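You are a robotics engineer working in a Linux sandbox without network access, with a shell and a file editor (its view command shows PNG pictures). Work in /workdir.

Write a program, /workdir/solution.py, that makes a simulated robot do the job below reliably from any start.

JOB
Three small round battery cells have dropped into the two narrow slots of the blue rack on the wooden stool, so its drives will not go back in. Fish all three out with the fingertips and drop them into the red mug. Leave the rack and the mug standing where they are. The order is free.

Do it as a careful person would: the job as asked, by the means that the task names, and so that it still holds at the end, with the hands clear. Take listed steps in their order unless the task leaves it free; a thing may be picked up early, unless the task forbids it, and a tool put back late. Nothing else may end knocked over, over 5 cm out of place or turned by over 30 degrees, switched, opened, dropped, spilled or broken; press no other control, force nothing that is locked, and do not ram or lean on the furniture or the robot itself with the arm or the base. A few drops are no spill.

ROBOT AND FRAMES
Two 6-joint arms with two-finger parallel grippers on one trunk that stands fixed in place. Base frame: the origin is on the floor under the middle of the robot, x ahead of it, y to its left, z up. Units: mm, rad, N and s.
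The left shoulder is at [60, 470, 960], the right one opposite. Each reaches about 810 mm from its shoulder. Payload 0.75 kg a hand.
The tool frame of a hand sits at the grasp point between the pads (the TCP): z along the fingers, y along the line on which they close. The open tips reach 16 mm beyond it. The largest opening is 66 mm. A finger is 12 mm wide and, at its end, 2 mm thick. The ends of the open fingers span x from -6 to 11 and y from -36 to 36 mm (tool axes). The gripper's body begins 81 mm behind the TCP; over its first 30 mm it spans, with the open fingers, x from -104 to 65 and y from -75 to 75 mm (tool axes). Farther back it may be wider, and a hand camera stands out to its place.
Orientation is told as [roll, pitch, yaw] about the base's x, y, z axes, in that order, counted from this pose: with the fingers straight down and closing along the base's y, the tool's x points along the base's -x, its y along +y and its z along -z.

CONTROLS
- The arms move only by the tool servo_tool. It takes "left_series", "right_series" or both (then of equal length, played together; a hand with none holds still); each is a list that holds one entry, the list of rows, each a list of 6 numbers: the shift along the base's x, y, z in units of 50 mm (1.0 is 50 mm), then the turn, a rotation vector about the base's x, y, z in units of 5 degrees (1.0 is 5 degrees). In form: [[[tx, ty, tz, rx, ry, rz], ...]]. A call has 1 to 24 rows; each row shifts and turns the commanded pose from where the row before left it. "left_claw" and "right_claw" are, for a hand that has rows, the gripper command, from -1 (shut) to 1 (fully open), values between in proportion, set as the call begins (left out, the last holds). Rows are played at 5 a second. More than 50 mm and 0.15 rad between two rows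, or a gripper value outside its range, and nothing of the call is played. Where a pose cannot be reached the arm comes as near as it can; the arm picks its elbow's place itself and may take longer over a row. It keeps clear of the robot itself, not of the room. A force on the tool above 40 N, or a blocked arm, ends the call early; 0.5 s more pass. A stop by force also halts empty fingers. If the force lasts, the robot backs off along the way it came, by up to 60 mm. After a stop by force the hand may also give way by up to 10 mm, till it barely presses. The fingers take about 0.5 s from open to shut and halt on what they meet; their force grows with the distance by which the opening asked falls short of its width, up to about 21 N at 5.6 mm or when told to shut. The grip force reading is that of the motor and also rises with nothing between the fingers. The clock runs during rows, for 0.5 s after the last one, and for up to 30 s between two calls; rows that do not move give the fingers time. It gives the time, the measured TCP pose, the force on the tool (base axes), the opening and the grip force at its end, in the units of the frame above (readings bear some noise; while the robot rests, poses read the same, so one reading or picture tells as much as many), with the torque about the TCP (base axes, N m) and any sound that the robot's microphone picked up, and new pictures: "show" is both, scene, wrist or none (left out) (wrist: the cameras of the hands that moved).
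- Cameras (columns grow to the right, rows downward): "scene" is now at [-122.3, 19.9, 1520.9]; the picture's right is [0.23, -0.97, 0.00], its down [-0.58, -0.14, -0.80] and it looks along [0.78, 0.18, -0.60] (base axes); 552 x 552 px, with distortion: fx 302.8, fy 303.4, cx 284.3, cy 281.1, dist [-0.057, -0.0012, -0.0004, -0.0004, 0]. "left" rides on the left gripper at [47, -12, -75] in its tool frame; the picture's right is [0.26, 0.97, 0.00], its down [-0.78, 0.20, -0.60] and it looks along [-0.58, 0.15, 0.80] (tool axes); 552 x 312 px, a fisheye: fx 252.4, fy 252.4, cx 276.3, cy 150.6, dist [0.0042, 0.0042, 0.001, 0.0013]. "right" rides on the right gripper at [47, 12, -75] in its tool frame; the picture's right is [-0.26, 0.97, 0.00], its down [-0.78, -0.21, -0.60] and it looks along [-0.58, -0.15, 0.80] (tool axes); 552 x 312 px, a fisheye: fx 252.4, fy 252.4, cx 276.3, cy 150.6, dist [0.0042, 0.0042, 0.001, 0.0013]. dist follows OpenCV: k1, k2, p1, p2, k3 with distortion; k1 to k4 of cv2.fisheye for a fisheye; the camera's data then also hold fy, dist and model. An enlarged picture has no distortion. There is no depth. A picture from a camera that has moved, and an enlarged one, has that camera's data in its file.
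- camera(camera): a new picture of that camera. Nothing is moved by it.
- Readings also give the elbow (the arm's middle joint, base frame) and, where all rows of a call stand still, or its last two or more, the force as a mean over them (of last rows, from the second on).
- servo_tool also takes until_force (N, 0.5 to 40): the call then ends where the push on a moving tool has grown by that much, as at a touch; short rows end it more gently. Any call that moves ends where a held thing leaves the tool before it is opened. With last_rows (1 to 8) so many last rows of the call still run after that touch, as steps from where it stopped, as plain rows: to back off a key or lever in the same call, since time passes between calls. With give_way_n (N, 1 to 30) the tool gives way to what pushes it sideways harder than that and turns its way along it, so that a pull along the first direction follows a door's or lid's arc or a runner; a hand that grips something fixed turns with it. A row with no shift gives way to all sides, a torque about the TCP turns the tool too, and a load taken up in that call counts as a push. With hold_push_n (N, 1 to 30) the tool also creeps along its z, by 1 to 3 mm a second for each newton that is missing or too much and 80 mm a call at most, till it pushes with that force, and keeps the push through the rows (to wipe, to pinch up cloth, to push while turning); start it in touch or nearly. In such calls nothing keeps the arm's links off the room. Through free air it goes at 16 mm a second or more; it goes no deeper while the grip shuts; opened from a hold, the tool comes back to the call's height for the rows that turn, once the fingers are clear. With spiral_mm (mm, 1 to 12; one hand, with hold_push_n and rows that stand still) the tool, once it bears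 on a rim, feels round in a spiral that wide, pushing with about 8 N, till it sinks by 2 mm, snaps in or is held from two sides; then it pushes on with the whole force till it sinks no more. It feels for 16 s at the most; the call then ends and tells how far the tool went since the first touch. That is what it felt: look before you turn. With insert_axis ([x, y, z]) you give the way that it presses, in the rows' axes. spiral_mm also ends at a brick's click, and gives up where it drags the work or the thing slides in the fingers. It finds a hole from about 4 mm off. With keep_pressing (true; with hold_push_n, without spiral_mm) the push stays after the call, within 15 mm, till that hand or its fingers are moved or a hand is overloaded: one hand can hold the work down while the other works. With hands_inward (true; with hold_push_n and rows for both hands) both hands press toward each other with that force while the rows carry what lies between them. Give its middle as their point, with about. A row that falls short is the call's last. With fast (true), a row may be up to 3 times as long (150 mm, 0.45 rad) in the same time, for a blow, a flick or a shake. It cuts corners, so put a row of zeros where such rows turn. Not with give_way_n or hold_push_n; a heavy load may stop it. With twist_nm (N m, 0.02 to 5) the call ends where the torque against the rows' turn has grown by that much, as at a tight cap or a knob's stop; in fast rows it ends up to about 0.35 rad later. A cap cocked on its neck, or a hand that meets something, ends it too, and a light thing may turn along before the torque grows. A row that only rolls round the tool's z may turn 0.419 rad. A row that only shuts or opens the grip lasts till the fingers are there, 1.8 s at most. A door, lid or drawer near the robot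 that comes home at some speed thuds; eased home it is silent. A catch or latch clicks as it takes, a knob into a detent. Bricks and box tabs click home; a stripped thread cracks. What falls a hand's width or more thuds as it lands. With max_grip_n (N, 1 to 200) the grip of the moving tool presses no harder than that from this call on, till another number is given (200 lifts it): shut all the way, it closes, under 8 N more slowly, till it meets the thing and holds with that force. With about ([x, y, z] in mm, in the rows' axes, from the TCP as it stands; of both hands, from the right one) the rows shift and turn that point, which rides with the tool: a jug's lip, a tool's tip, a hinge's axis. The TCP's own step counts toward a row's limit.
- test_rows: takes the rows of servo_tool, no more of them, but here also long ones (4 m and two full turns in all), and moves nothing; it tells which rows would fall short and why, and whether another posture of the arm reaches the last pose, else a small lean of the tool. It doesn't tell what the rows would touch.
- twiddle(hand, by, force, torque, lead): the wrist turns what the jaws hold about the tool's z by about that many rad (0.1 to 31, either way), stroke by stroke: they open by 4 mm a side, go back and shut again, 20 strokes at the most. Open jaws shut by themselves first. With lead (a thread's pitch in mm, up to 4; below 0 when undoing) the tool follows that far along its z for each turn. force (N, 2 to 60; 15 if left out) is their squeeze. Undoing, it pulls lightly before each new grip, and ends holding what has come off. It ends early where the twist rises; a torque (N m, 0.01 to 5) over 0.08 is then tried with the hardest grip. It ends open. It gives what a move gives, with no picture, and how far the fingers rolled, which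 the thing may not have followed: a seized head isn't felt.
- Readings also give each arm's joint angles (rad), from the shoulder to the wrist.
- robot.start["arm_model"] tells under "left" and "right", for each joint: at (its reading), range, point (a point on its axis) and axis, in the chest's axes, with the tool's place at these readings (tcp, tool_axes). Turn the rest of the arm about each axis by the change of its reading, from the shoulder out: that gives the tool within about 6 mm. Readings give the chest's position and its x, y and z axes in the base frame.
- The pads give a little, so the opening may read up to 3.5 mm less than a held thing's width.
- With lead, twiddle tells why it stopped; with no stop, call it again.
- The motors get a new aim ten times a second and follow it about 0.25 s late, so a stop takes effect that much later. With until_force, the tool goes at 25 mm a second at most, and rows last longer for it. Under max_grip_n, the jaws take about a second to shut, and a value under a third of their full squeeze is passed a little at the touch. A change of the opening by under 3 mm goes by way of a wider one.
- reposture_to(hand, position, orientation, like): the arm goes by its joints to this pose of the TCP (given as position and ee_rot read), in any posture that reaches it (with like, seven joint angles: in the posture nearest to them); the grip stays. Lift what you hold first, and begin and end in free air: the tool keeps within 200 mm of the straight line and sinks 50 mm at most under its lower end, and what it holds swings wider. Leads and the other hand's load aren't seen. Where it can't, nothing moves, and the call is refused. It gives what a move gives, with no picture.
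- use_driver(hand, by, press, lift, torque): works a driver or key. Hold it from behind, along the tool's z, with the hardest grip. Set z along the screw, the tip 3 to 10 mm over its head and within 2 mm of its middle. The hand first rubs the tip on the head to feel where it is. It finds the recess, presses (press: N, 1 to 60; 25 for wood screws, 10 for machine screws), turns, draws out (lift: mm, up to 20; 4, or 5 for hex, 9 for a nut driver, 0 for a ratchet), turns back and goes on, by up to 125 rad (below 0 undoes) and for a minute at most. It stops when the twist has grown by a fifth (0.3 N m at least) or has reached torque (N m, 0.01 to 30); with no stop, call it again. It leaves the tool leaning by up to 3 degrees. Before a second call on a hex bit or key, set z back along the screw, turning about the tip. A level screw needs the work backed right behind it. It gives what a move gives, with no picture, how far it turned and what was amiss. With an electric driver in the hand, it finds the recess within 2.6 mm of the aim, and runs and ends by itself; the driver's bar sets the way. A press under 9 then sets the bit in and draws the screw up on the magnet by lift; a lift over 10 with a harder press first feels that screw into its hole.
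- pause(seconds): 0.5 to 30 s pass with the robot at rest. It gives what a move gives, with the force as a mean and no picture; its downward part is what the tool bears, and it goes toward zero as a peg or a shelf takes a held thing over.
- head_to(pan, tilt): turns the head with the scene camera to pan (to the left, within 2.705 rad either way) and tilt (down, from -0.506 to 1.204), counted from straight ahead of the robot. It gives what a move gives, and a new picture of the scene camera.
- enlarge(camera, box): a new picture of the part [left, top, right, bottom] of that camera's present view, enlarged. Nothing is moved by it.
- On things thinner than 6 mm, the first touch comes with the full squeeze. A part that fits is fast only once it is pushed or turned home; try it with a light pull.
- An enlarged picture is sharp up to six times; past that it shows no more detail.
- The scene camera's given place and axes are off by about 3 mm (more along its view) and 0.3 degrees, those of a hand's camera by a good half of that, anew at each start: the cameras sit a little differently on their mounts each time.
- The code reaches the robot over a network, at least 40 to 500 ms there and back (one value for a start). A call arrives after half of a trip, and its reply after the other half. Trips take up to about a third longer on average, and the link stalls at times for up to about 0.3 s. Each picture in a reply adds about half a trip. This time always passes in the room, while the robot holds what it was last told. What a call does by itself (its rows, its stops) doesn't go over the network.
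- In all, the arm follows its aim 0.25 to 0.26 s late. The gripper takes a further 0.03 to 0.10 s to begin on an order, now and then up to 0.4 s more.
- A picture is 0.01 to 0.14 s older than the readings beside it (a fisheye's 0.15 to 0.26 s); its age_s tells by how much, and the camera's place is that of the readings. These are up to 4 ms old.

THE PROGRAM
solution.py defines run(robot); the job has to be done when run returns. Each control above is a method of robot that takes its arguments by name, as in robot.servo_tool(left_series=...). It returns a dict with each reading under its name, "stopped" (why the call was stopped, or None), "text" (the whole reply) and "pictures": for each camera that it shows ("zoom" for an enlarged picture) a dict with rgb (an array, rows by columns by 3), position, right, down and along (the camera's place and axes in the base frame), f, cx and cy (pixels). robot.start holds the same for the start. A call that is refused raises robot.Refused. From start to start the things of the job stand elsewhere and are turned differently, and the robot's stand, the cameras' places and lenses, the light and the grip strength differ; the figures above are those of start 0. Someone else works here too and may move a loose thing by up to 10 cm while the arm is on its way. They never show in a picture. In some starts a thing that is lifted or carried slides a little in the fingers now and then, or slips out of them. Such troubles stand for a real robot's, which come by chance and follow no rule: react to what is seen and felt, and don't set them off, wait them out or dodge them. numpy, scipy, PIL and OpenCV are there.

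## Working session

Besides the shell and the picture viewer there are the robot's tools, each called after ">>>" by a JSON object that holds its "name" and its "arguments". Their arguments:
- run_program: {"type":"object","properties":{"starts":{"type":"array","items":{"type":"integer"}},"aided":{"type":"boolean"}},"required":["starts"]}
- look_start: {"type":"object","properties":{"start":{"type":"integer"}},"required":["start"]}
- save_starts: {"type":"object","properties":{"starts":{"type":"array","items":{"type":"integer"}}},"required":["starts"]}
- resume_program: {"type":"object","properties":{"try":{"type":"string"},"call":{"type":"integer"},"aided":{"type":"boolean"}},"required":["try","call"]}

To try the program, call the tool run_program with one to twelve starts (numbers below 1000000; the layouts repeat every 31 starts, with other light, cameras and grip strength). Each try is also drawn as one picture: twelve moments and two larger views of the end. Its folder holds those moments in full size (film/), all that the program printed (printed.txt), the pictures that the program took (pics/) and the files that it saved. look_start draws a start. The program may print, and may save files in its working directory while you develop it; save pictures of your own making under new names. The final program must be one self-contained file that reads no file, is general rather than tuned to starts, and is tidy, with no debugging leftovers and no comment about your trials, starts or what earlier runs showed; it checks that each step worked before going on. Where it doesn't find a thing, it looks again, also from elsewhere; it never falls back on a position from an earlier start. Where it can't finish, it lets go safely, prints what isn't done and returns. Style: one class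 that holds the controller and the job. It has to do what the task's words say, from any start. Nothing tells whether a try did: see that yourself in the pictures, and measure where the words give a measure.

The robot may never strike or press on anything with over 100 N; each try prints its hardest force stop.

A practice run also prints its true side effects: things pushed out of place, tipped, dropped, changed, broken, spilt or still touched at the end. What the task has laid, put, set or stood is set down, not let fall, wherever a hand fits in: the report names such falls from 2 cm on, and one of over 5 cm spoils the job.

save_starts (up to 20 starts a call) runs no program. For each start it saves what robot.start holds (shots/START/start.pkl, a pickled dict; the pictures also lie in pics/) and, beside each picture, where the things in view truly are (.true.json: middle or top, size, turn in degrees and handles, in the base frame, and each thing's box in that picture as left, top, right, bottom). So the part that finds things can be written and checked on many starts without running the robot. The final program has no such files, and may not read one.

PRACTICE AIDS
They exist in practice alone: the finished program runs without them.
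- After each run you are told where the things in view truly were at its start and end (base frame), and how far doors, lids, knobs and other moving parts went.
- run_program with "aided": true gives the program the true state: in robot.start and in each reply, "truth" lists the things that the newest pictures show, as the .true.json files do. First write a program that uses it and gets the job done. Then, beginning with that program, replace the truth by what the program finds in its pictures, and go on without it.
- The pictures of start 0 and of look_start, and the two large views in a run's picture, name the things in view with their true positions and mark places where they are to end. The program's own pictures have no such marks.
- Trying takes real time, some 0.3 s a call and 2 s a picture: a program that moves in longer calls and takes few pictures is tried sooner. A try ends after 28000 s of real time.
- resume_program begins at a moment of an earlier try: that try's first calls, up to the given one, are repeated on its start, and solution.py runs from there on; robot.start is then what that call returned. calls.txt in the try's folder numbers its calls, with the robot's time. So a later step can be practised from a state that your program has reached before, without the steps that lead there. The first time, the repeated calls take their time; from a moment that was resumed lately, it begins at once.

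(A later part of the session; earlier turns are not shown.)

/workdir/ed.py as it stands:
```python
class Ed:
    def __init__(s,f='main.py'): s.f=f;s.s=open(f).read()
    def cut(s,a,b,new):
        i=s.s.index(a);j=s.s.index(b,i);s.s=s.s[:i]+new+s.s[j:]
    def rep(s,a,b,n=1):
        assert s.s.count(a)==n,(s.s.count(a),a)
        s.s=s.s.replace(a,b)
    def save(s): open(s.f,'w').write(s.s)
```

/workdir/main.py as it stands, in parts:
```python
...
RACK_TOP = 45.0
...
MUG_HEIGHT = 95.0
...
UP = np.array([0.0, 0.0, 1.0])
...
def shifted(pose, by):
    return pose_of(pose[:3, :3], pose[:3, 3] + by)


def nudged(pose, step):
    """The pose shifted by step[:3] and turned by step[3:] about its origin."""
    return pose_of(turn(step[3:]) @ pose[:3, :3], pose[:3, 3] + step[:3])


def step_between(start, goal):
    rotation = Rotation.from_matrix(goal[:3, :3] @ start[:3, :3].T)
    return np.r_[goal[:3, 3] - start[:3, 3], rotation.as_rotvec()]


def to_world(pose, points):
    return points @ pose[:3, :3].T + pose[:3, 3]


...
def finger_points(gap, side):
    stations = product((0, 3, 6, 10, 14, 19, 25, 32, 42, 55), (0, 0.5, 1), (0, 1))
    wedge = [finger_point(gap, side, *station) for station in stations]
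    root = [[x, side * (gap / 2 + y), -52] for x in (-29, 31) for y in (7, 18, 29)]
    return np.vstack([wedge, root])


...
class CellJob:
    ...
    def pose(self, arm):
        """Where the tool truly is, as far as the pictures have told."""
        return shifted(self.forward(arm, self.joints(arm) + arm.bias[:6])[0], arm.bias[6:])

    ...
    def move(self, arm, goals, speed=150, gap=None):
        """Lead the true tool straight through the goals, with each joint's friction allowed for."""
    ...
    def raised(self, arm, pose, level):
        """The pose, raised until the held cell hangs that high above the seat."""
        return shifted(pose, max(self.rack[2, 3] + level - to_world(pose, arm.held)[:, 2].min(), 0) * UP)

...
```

View /workdir/runs/014_start54/film.png

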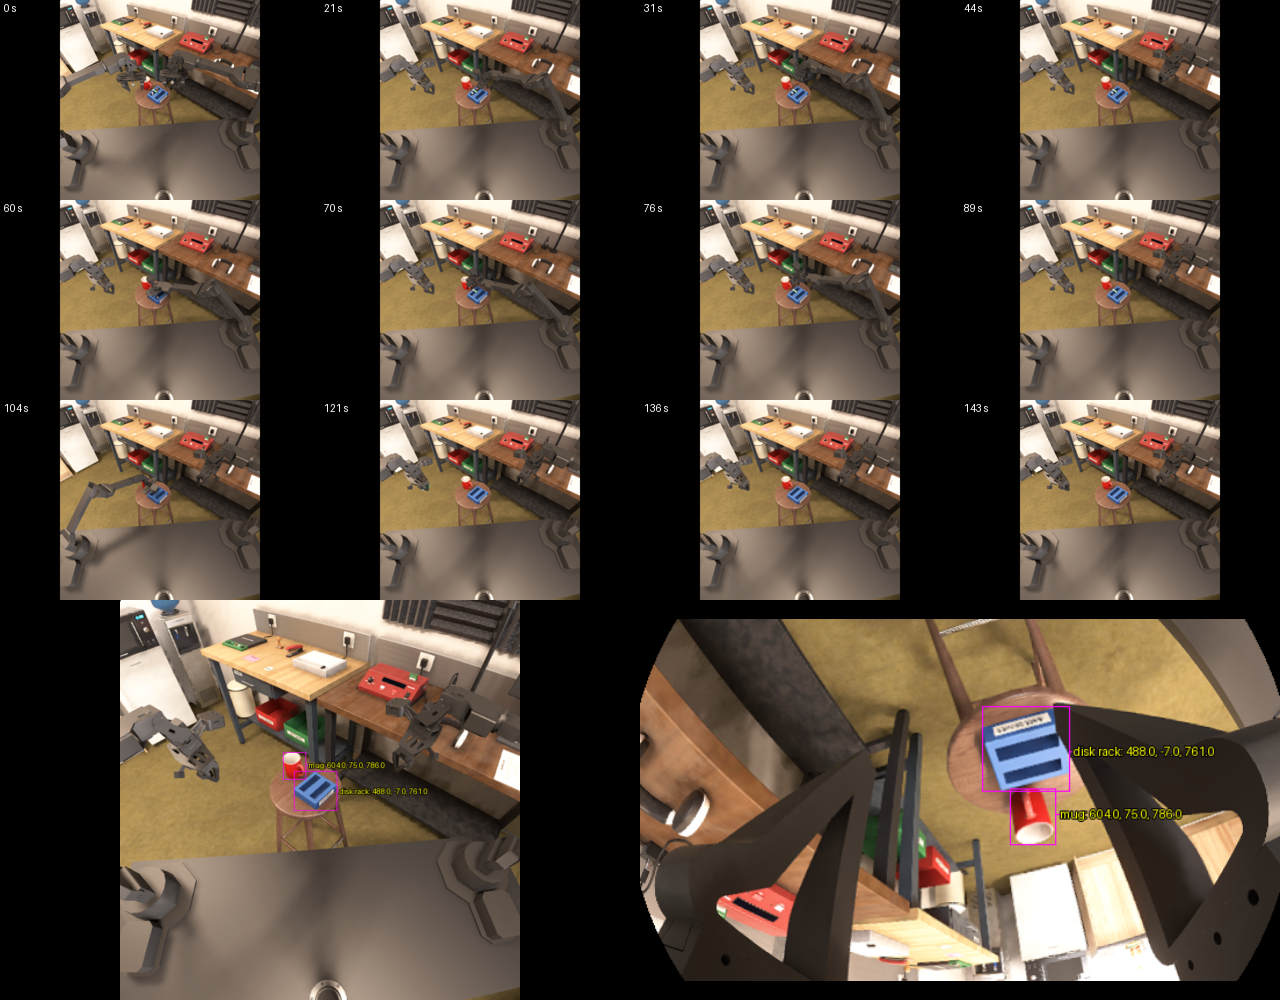

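```bash
cd /workdir && cp main.py main_v5.py && python3 - <<'E'
from ed import Ed
e=Ed()
e.rep('''        """The pose, raised until the held cell hangs that high above the seat."""
        return shifted(pose, max(self.rack[2, 3] + level - to_world(pose, arm.held)[:, 2].min(), 0) * UP)
''','''        """The pose, raised until the fingers and the held cell hang that high above the seat."""
        lowest = to_world(pose, np.vstack([arm.held, finger_points(12, -1), finger_points(12, 1)]))[:, 2].min()
        return shifted(pose, max(self.rack[2, 3] + level - lowest, 0) * UP)

    def carry_over(self, arm, goal):
        """Take the held cell to above a pose, higher than the mug all the way."""
        start = self.pose(arm)
        step = step_between(start, goal)
        self.move(arm, [self.raised(arm, nudged(start, step * share), CARRY_HEIGHT) for share in (0.33, 0.67, 1)], 150)
''')
e.rep('''        self.move(arm, [self.raised(arm, pose, MUG_HEIGHT + 12)], 120)
        if not''','''        self.move(arm, [self.raised(arm, pose, CARRY_HEIGHT)], 120)
        if not''')
e.rep('''        self.move(arm, [self.raised(arm, pose, MUG_HEIGHT + 12), self.raised(arm, pose, RACK_TOP + 15)], 120)
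        self.move(arm, [pose], 40)
''','''        self.carry_over(arm, pose)
        self.move(arm, [self.raised(arm, pose, RACK_TOP + 15)], 120)
        self.move(arm, [pose], 40)
''')
e.rep('''        self.move(arm, [self.raised(arm, release.pose, MUG_HEIGHT + 12)], 150)
''','''        self.carry_over(arm, release.pose)
''')
e.rep('''MOST_ROUNDS = 12
''','''CARRY_HEIGHT = MUG_HEIGHT + 18
MOST_ROUNDS = 12
''')
e.save()
E
cat main.py hook.py slip.py > solution.py; echo "_SEED=0;_RANGE=(40,130)" >> solution.py
```

```text
(no output)
```

>>> {"name": "run_program", "arguments": {"starts": [54,36,38,39,41,42], "aided": true}}

```text
start 54: the program ran to its end; ended at 171 s after 95 calls; force stops 0; side effects: none; picture: runs/015_start54/film.png
truly, at the start (base frame, mm): rechargeable cell middle [530.0, -7.0, 769.0], turned -45.0 degrees; mug middle [599.0, 79.0, 786.0], turned -141.0 degrees; rechargeable cell middle [488.0, 35.0, 769.0], turned -45.0 degrees; rechargeable cell middle [509.0, 14.0, 791.0], turned -45.0 degrees; disk rack middle [488.0, -7.0, 761.0], turned -45.0 degrees
truly, at the end (base frame, mm): rechargeable cell middle [533.0, -16.0, 770.0], turned -47.0 degrees; mug middle [599.0, 78.0, 786.0], turned -141.0 degrees; rechargeable cell middle [618.0, 92.0, 753.0], turned -25.0 degrees; rechargeable cell middle [600.0, 96.0, 770.0], turned 48.0 degrees; disk rack middle [488.0, -7.0, 761.0], turned -45.0 degrees
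Trying again: slip.
Trying again: slip.
Not done: only 2 of 3 cells are known to be in the mug. delivered 2

start 36: the program ran to its end; ended at 203 s after 132 calls; force stops 0; side effects: none; picture: runs/015_start36/film.png
truly, at the start (base frame, mm): rechargeable cell middle [601.0, -78.0, 769.0], turned -45.0 degrees; mug middle [600.0, 73.0, 786.0], turned -47.0 degrees; rechargeable cell middle [559.0, -35.0, 769.0], turned -45.0 degrees; rechargeable cell middle [579.0, -57.0, 791.0], turned -45.0 degrees; disk rack middle [559.0, -78.0, 761.0], turned -45.0 degrees
truly, at the end (base frame, mm): mug middle [600.0, 73.0, 786.0], turned -47.0 degrees; rechargeable cell middle [602.0, 81.0, 753.0], turned -25.0 degrees; rechargeable cell middle [588.0, 83.0, 753.0], turned -25.0 degrees; disk rack middle [561.0, -77.0, 761.0], turned -44.0 degrees
Trying again: slip.
Trying again: slip.
Trying again: slip.
Trying again: the mug is not where it was seen. delivered 3

start 38: the program ran to its end; ended at 209 s after 123 calls; force stops 0; side effects: none; picture: runs/015_start38/film.png
truly, at the start (base frame, mm): rechargeable cell middle [530.0, -78.0, 769.0], turned -45.0 degrees; mug middle [560.0, 49.0, 786.0], turned -39.0 degrees; rechargeable cell middle [488.0, -35.0, 769.0], turned -45.0 degrees; rechargeable cell middle [509.0, -57.0, 791.0], turned -45.0 degrees; disk rack middle [488.0, -78.0, 761.0], turned -45.0 degrees
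truly, at the end (base frame, mm): mug middle [560.0, 49.0, 786.0], turned -39.0 degrees; rechargeable cell middle [567.0, 77.0, 770.0], turned -41.0 degrees; disk rack middle [488.0, -78.0, 761.0], turned -45.0 degrees
Trying again: slip.
Trying again: slip.
Trying again: slip. delivered 3

start 39: the program ran to its end; ended at 216 s after 108 calls; force stops 0; side effects: none; picture: runs/015_start39/film.png
truly, at the start (base frame, mm): rechargeable cell middle [530.0, -78.0, 769.0], turned -45.0 degrees; mug middle [585.0, 52.0, 786.0], turned 20.0 degrees; rechargeable cell middle [488.0, -35.0, 769.0], turned -45.0 degrees; rechargeable cell middle [509.0, -57.0, 791.0], turned -45.0 degrees; disk rack middle [488.0, -78.0, 761.0], turned -45.0 degrees
truly, at the end (base frame, mm): mug middle [585.0, 52.0, 786.0], turned 20.0 degrees; rechargeable cell middle [484.0, -33.0, 768.0], turned -62.0 degrees; rechargeable cell middle [511.0, -66.0, 752.0], turned 39.0 degrees; disk rack middle [488.0, -78.0, 761.0], turned -45.0 degrees
Trying again: slip.
Trying again: the fingers did not close on the cell.
Trying again: the rack is not where it was seen.
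Trying again: the rack is not where it was seen.
Trying again: slip.
Not done: only 1 of 3 cells are known to be in the mug. delivered 1

start 41: the program ran to its end; ended at 160 s after 107 calls; force stops 0; side effects: none; picture: runs/015_start41/film.png
truly, at the start (base frame, mm): rechargeable cell middle [530.0, -78.0, 769.0], turned -45.0 degrees; mug middle [611.0, 18.0, 786.0], turned 165.0 degrees; rechargeable cell middle [488.0, -35.0, 769.0], turned -45.0 degrees; rechargeable cell middle [509.0, -57.0, 791.0], turned -45.0 degrees; disk rack middle [488.0, -78.0, 761.0], turned -45.0 degrees
truly, at the end (base frame, mm): mug middle [611.0, 18.0, 786.0], turned 164.0 degrees; rechargeable cell middle [525.0, -66.0, 752.0], turned -124.0 degrees; disk rack middle [488.0, -77.0, 761.0], turned -45.0 degrees
Trying again: slip.
Trying again: slip.
Trying again: slip.
Not done: only 2 of 3 cells are known to be in the mug. delivered 2

start 42: the program ran to its end; ended at 387 s after 201 calls; force stops 0; side effects: none; picture: runs/015_start42/film.png
truly, at the start (base frame, mm): rechargeable cell middle [530.0, -78.0, 769.0], turned -45.0 degrees; mug middle [629.0, 14.0, 786.0], turned -51.0 degrees; rechargeable cell middle [488.0, -35.0, 769.0], turned -45.0 degrees; rechargeable cell middle [509.0, -57.0, 791.0], turned -45.0 degrees; disk rack middle [488.0, -78.0, 761.0], turned -45.0 degrees
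truly, at the end (base frame, mm): mug middle [639.0, 2.0, 786.0], turned -50.0 degrees; rechargeable cell middle [573.0, -4.0, 746.0], turned 164.0 degrees; disk rack middle [488.0, -78.0, 761.0], turned -45.0 degrees
Trying again: slip.
Trying again: slip.
Trying again: slip.
Trying again: the left hand does not come to rest at its goal.
Trying again: stopped in row 7 (left hand): the held thing left the tool; the commanded pose is now the measured one.
Trying again: the left hand does not come to rest at its goal.
Trying again: the left hand does not come to rest at its goal.
Not done: only 2 of 3 cells are known to be in the mug. delivered 2
```

```bash
cd /workdir && for s in 54 36 38 39 41 42; do echo "== $s"; grep -E 'SLIP|PRINT|find_cells' runs/015_start$s/log.txt | cut -c1-250; done
```

```text
== 54
[  8.5 #8] find_cells [ 0.1 30.1 52. ] ax[0.0, 1.0, 0.0] lv45 sup1225 sh1.00 | [30.5 30.8 30.5] ax[0.0, 0.0, 1.0] lv6 sup666 sh0.99 | [-30.6  30.3  30.5] ax[0.0, 0.0, 1.0] lv6 sup643 sh0.96 (1.5s)
[ 27.5 #16] SLIP at [38.4 29.2 64.4]
[ 31.8 #17] PRINT Trying again: slip.
[ 40.2 #22] find_cells [-0.  29.9 52. ] ax[-0.01, -1.0, 0.0] lv45 sup1271 sh1.00 | [29.2 30.5 30.5] ax[0.0, 0.0, 1.0] lv6 sup655 sh0.99 | [-30.6  30.5  30.5] ax[0.0, 0.0, 1.0] lv6 sup641 sh0.95 (1.4s)
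[ 77.7 #43] find_cells [ 0.  30.2 52. ] ax[-0.0, -1.0, 0.0] lv45 sup1226 sh1.00 | [29.  30.5 30.5] ax[0.0, 0.0, 1.0] lv6 sup646 sh0.99 (1.0s)
[ 95.6 #52] SLIP at [ 35.2  29.9 120.9]
[ 99.6 #53] PRINT Trying again: slip.
[107.4 #58] find_cells [-0.2 30.  52. ] ax[-0.0, -1.0, 0.0] lv45 sup1263 sh1.00 | [38.3 26.8 30.8] ax[0.46, -0.18, 0.87] lv6 sup787 sh0.99 (1.1s)
[119.4 #63] find_cells [ 0.  29.8 52. ] ax[-0.0, -1.0, 0.0] lv45 sup1333 sh1.00 | [38.3 26.4 30.7] ax[0.46, -0.2, 0.87] lv6 sup887 sh1.00 (1.0s)
[156.2 #84] find_cells [39.2 27.3 31.1] ax[0.37, -0.23, 0.9] lv6 sup756 sh0.95 
[165.2 #89] find_cells [37.9 26.1 30.8] ax[0.46, -0.15, 0.87] lv6 sup1071 sh0.99 (0.5s)
[170.6 #91] PRINT Not done: only 2 of 3 cells are known to be in the mug.
== 36
[  8.4 #8] find_cells [ 0.1 29.9 52. ] ax[0.0, 1.0, 0.0] lv45 sup1244 sh1.00 | [-30.7  30.1  30.5] ax[0.0, 0.0, 1.0] lv6 sup673 sh0.99 | [30.4 30.8 30.5] ax[0.0, 0.0, 1.0] lv6 sup648 sh0.99 (1.4s)
[ 26.6 #17] SLIP at [-25.5  32.8 134. ]
[ 29.6 #18] PRINT Trying again: slip.
[ 37.1 #23] find_cells [-0.  29.9 52. ] ax[0.0, 1.0, 0.0] lv45 sup1283 sh1.00 | [-29.9  31.   30.5] ax[0.0, 0.0, 1.0] lv6 sup701 sh0.99 | [30.5 31.  30.5] ax[0.0, 0.0, 1.0] lv6 sup658 sh0.99 (1.3s)
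[ 72.2 #44] find_cells [ 0.  29.9 52. ] ax[0.0, 1.0, 0.0] lv45 sup1255 sh1.00 | [30.2 30.7 30.5] ax[0.0, 0.0, 1.0] lv6 sup650 sh0.99 (0.9s)
[ 87.2 #53] SLIP at [  2.7  35.1 132.4]
[ 90.6 #54] PRINT Trying again: slip.
[ 98.3 #59] find_cells [-4.4 28.8 52. ] ax[0.0, 1.0, 0.0] lv45 sup1300 sh1.00 | [30.4 31.  30.5] ax[0.0, 0.0, 1.0] lv6 sup698 sh0.99 (1.1s)
[130.2 #80] find_cells [30.1 30.7 30.5] ax[0.0, 0.0, 1.0] lv6 sup750 sh0.99 
[143.3 #89] SLIP at [ 32.1  33.2 129.6]
[146.5 #90] PRINT Trying again: slip.
[154.2 #95] find_cells [26.9 31.5 30.5] ax[0.0, 0.0, 1.0] lv6 sup776 sh0.99 
[173.9 #110] PRINT Trying again: the mug is not where it was seen.
[198.8 #124] find_cells  
== 38
[  9.0 #8] find_cells [ 0.  29.9 52. ] ax[0.0, 1.0, 0.0] lv45 sup1254 sh1.00 | [-30.7  30.3  30.5] ax[0.0, 0.0, 1.0] lv6 sup671 sh0.97 | [30.5 31.1 30.5] ax[0.0, 0.0, 1.0] lv6 sup660 sh0.99 (1.4s)
[ 28.9 #16] SLIP at [-25.7  32.  108.2]
[ 33.6 #17] PRINT Trying again: slip.
[ 41.7 #22] find_cells [ 0.1 29.9 52. ] ax[-0.0, -1.0, 0.0] lv45 sup1285 sh1.00 | [-30.8  32.2  30.5] ax[0.0, 0.0, 1.0] lv6 sup706 sh0.96 | [30.4 31.2 30.5] ax[0.0, 0.0, 1.0] lv6 sup663 sh0.99 (1.4s)
[ 81.2 #43] find_cells [ 0.2 30.  52. ] ax[0.0, 1.0, 0.0] lv45 sup1261 sh1.00 | [30.5 30.9 30.5] ax[0.0, 0.0, 1.0] lv6 sup655 sh0.99 (0.9s)
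[ 98.4 #52] SLIP at [  4.1  30.9 107.8]
[101.9 #53] PRINT Trying again: slip.
[110.2 #58] find_cells [ 1.5 23.2 52. ] ax[0.0, 1.0, 0.0] lv45 sup1328 sh1.00 | [30.6 30.9 30.5] ax[0.0, 0.0, 1.0] lv6 sup648 sh0.99 (1.0s)
[145.5 #79] find_cells [30.2 30.8 30.5] ax[0.0, 0.0, 1.0] lv6 sup766 sh0.99 
[160.8 #88] SLIP at [ 32.2  31.3 165.6]
[164.8 #89] PRINT Trying again: slip.
[172.3 #94] find_cells [29.8 32.6 30.5] ax[0.0, 0.0, 1.0] lv6 sup824 sh0.99 
[204.3 #115] find_cells  
== 39
[  9.7 #8] find_cells [ 0.2 30.1 52. ] ax[-0.0, 1.0, 0.0] lv45 sup1252 sh1.00 | [-30.9  30.3  30.5] ax[0.0, 0.0, 1.0] lv6 sup682 sh0.98 | [31.  31.1 30.5] ax[0.0, 0.0, 1.0] lv6 sup669 sh0.99 (1.3s)
[ 31.8 #17] SLIP at [-27.7  26.5 153.1]
[ 36.1 #18] PRINT Trying again: slip.
[ 44.2 #23] find_cells [ 8.9 30.  52. ] ax[-0.01, -1.0, 0.0] lv45 sup1272 sh1.00 | [30.8 30.8 30.5] ax[0.0, 0.0, 1.0] lv6 sup545 sh0.97 | [-34.   28.7  29.6] ax[-0.56, -0.26, 0.79] lv6 sup607 sh0.96 (1.2s)
[ 65.3 #31] PRINT Trying again: the fingers did not close on the cell.
[ 74.5 #36] find_cells [-0.1 32.9 52. ] ax[0.0, 1.0, 0.0] lv45 sup1189 sh1.00 | [42.8 28.6 30.5] ax[0.0, 0.0, 1.0] lv6 sup693 sh0.98 | [-32.4  32.1  22.5] ax[-0.89, 0.2, 0.41] lv6 sup511 sh0.82 (1.3s)
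[ 89.9 #42] PRINT Trying again: the rack is not where it was seen.
[ 99.7 #47] find_cells [-0.2 32.8 52. ] ax[-0.01, -1.0, 0.0] lv45 sup1197 sh1.00 | [43.2 29.2 30.5] ax[0.0, 0.0, 1.0] lv6 sup697 sh0.97 | [-34.1  28.4  29.6] ax[-0.56, -0.25, 0.79] lv6 sup587 sh0.98 (1.3s)
[115.5 #53] PRINT Trying again: the rack is not where it was seen.
[124.8 #58] find_cells [-0.2 32.9 52. ] ax[-0.0, -1.0, 0.0] lv45 sup1194 sh1.00 | [43.  29.1 30.5] ax[0.0, 0.0, 1.0] lv6 sup696 sh0.97 | [-32.5  32.2  22.5] ax[-0.89, 0.2, 0.41] lv6 sup519 sh0.81 (1.4s)
[147.4 #70] SLIP at [ -1.8  40.4 124.7]
[153.5 #71] PRINT Trying again: slip.
[162.2 #76] find_cells [45.6 28.8 30.5] ax[0.0, 0.0, 1.0] lv6 sup698 sh0.98 | [-28.4  34.9  13. ] ax[0.95, -0.31, 0.0] lv6 sup599 sh0.96 (1.0s)
[200.0 #97] find_cells [-32.2  34.9  19.6] ax[-0.92, 0.27, 0.28] lv6 sup568 sh0.87 
[209.4 #102] find_cells [-5.9 27.7 13. ] ax[0.99, -0.14, 0.0] lv6 sup729 sh0.98 
[215.6 #104] PRINT Not done: only 1 of 3 cells are known to be in the mug.
== 41
[  7.5 #8] find_cells [-0.1 29.7 52. ] ax[0.0, -1.0, 0.0] lv45 sup1249 sh1.00 | [-30.5  30.   30.5] ax[0.0, 0.0, 1.0] lv6 sup674 sh0.99 | [30.2 30.8 30.5] ax[0.0, 0.0, 1.0] lv6 sup661 sh0.99 (1.5s)
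[ 23.6 #16] SLIP at [-24.1  32.  104.7]
[ 27.1 #17] PRINT Trying again: slip.
[ 34.5 #22] find_cells [-0.  29.8 52. ] ax[-0.0, 1.0, 0.0] lv45 sup1292 sh1.00 | [-29.5  30.9  30.5] ax[0.0, 0.0, 1.0] lv6 sup687 sh0.97 | [30.2 31.  30.5] ax[0.0, 0.0, 1.0] lv6 sup667 sh0.99 (1.5s)
[ 68.4 #43] find_cells [-0.2 29.7 52. ] ax[0.0, -1.0, 0.0] lv45 sup1264 sh1.00 | [-29.5  30.9  30.5] ax[0.0, 0.0, 1.0] lv6 sup696 sh0.99 (1.0s)
[ 82.9 #52] SLIP at [  2.9  34.8 138.8]
[ 86.1 #53] PRINT Trying again: slip.
[ 93.1 #58] find_cells [-0.5 38.5 30.5] ax[0.0, 0.0, 1.0] lv6 sup894 sh0.97 | [-29.8  31.1  30.5] ax[0.0, 0.0, 1.0] lv6 sup668 sh0.99 (1.0s)
[124.9 #79] find_cells [-0.2 38.  30.5] ax[0.0, 0.0, 1.0] lv6 sup872 sh0.96 
[137.4 #88] SLIP at [  5.9  38.1 166.4]
[140.3 #89] PRINT Trying again: slip.
[147.3 #94] find_cells [18.3 34.2 13. ] ax[0.98, 0.19, 0.0] lv6 sup779 sh0.98 
[155.1 #99] find_cells [18.5 34.  13. ] ax[0.98, 0.18, 0.0] lv6 sup886 sh0.96 
[160.1 #101] PRINT Not done: only 2 of 3 cells are known to be in the mug.
== 42
[  9.3 #8] find_cells [ 0.1 29.9 52. ] ax[0.0, 1.0, 0.0] lv45 sup1252 sh1.00 | [-30.4  30.5  30.5] ax[0.0, 0.0, 1.0] lv6 sup675 sh0.97 | [30.2 31.3 30.5] ax[0.0, 0.0, 1.0] lv6 sup661 sh0.97 (1.5s)
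[ 30.6 #17] SLIP at [-30.3  28.1 155.9]
[ 34.9 #18] PRINT Trying again: slip.
[ 42.8 #23] find_cells [ 0.1 30.  52. ] ax[-0.0, -1.0, 0.0] lv45 sup1283 sh1.00 | [30.8 31.3 30.5] ax[0.0, 0.0, 1.0] lv6 sup680 sh0.98 | [-32.8  27.1  30.5] ax[0.0, 0.0, 1.0] lv6 sup580 sh0.97 (1.6s)
[ 83.6 #44] find_cells [-0.2 29.8 52. ] ax[0.0, 1.0, 0.0] lv45 sup1255 sh1.00 | [30.4 31.1 30.5] ax[0.0, 0.0, 1.0] lv6 sup675 sh0.99 (1.0s)
[103.3 #56] SLIP at [  7.4  47.8 137.6]
[108.1 #57] PRINT Trying again: slip.
[116.2 #62] find_cells [30.6 31.1 30.5] ax[0.0, 0.0, 1.0] lv6 sup757 sh0.99 | [-42.4  89.6   7. ] ax[-0.33, 0.95, 0.0] lv0 sup376 sh0.99 (0.9s)
[152.7 #83] find_cells [-42.4  89.6   7. ] ax[-0.33, 0.95, 0.0] lv0 sup376 sh0.99 
[162.1 #88] find_cells [-42.4  89.6   7. ] ax[-0.33, 0.95, 0.0] lv0 sup376 sh0.99 
[190.6 #102] SLIP at [-43.2  79.2  81.9]
[194.1 #103] PRINT Trying again: slip.
[205.0 #108] find_cells [-38.2  91.5   7. ] ax[-0.4, 0.92, 0.0] lv0 sup400 sh1.00 
[215.0 #113] find_cells [-38.2  91.5   7. ] ax[-0.4, 0.92, 0.0] lv0 sup400 sh1.00 
[232.0 #121] PRINT Trying again: the left hand does not come to rest at its goal.
[243.5 #126] find_cells [-35.8  91.3   7. ] ax[-0.38, 0.92, 0.0] lv0 sup394 sh0.99 
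[253.3 #131] find_cells [-35.7  91.3   7. ] ax[-0.38, 0.92, 0.0] lv0 sup394 sh0.99 
[282.2 #145] PRINT Trying again: stopped in row 7 (left hand): the held thing left the tool; the commanded pose is now the measured one.
[292.9 #150] find_cells [  3.7 110.7   7. ] ax[0.49, -0.87, 0.0] lv0 sup634 sh1.00 
[302.9 #155] find_cells [  3.7 110.7   7. ] ax[0.49, -0.87, 0.0] lv0 sup634 sh1.00 
[319.9 #163] PRINT Trying again: the left hand does not come to rest at its goal.
[331.4 #168] find_cells [  3.7 110.7   7. ] ax[0.49, -0.87, 0.0] lv0 sup634 sh1.00 
[340.9 #173] find_cells [  3.7 110.7   7. ] ax[0.49, -0.87, 0.0] lv0 sup634 sh1.00 
[359.6 #183] PRINT Trying again: the left hand does not come to rest at its goal.
[371.1 #188] find_cells [  6.9 111.9   7. ] ax[0.49, -0.87, 0.0] lv0 sup594 sh0.99 (0.5s)
[381.1 #193] find_cells [  7.  111.8   7. ] ax[0.49, -0.87, 0.0] lv0 sup593 sh0.99 
[386.9 #195] PRINT Not done: only 2 of 3 cells are known to be in the mug.
```

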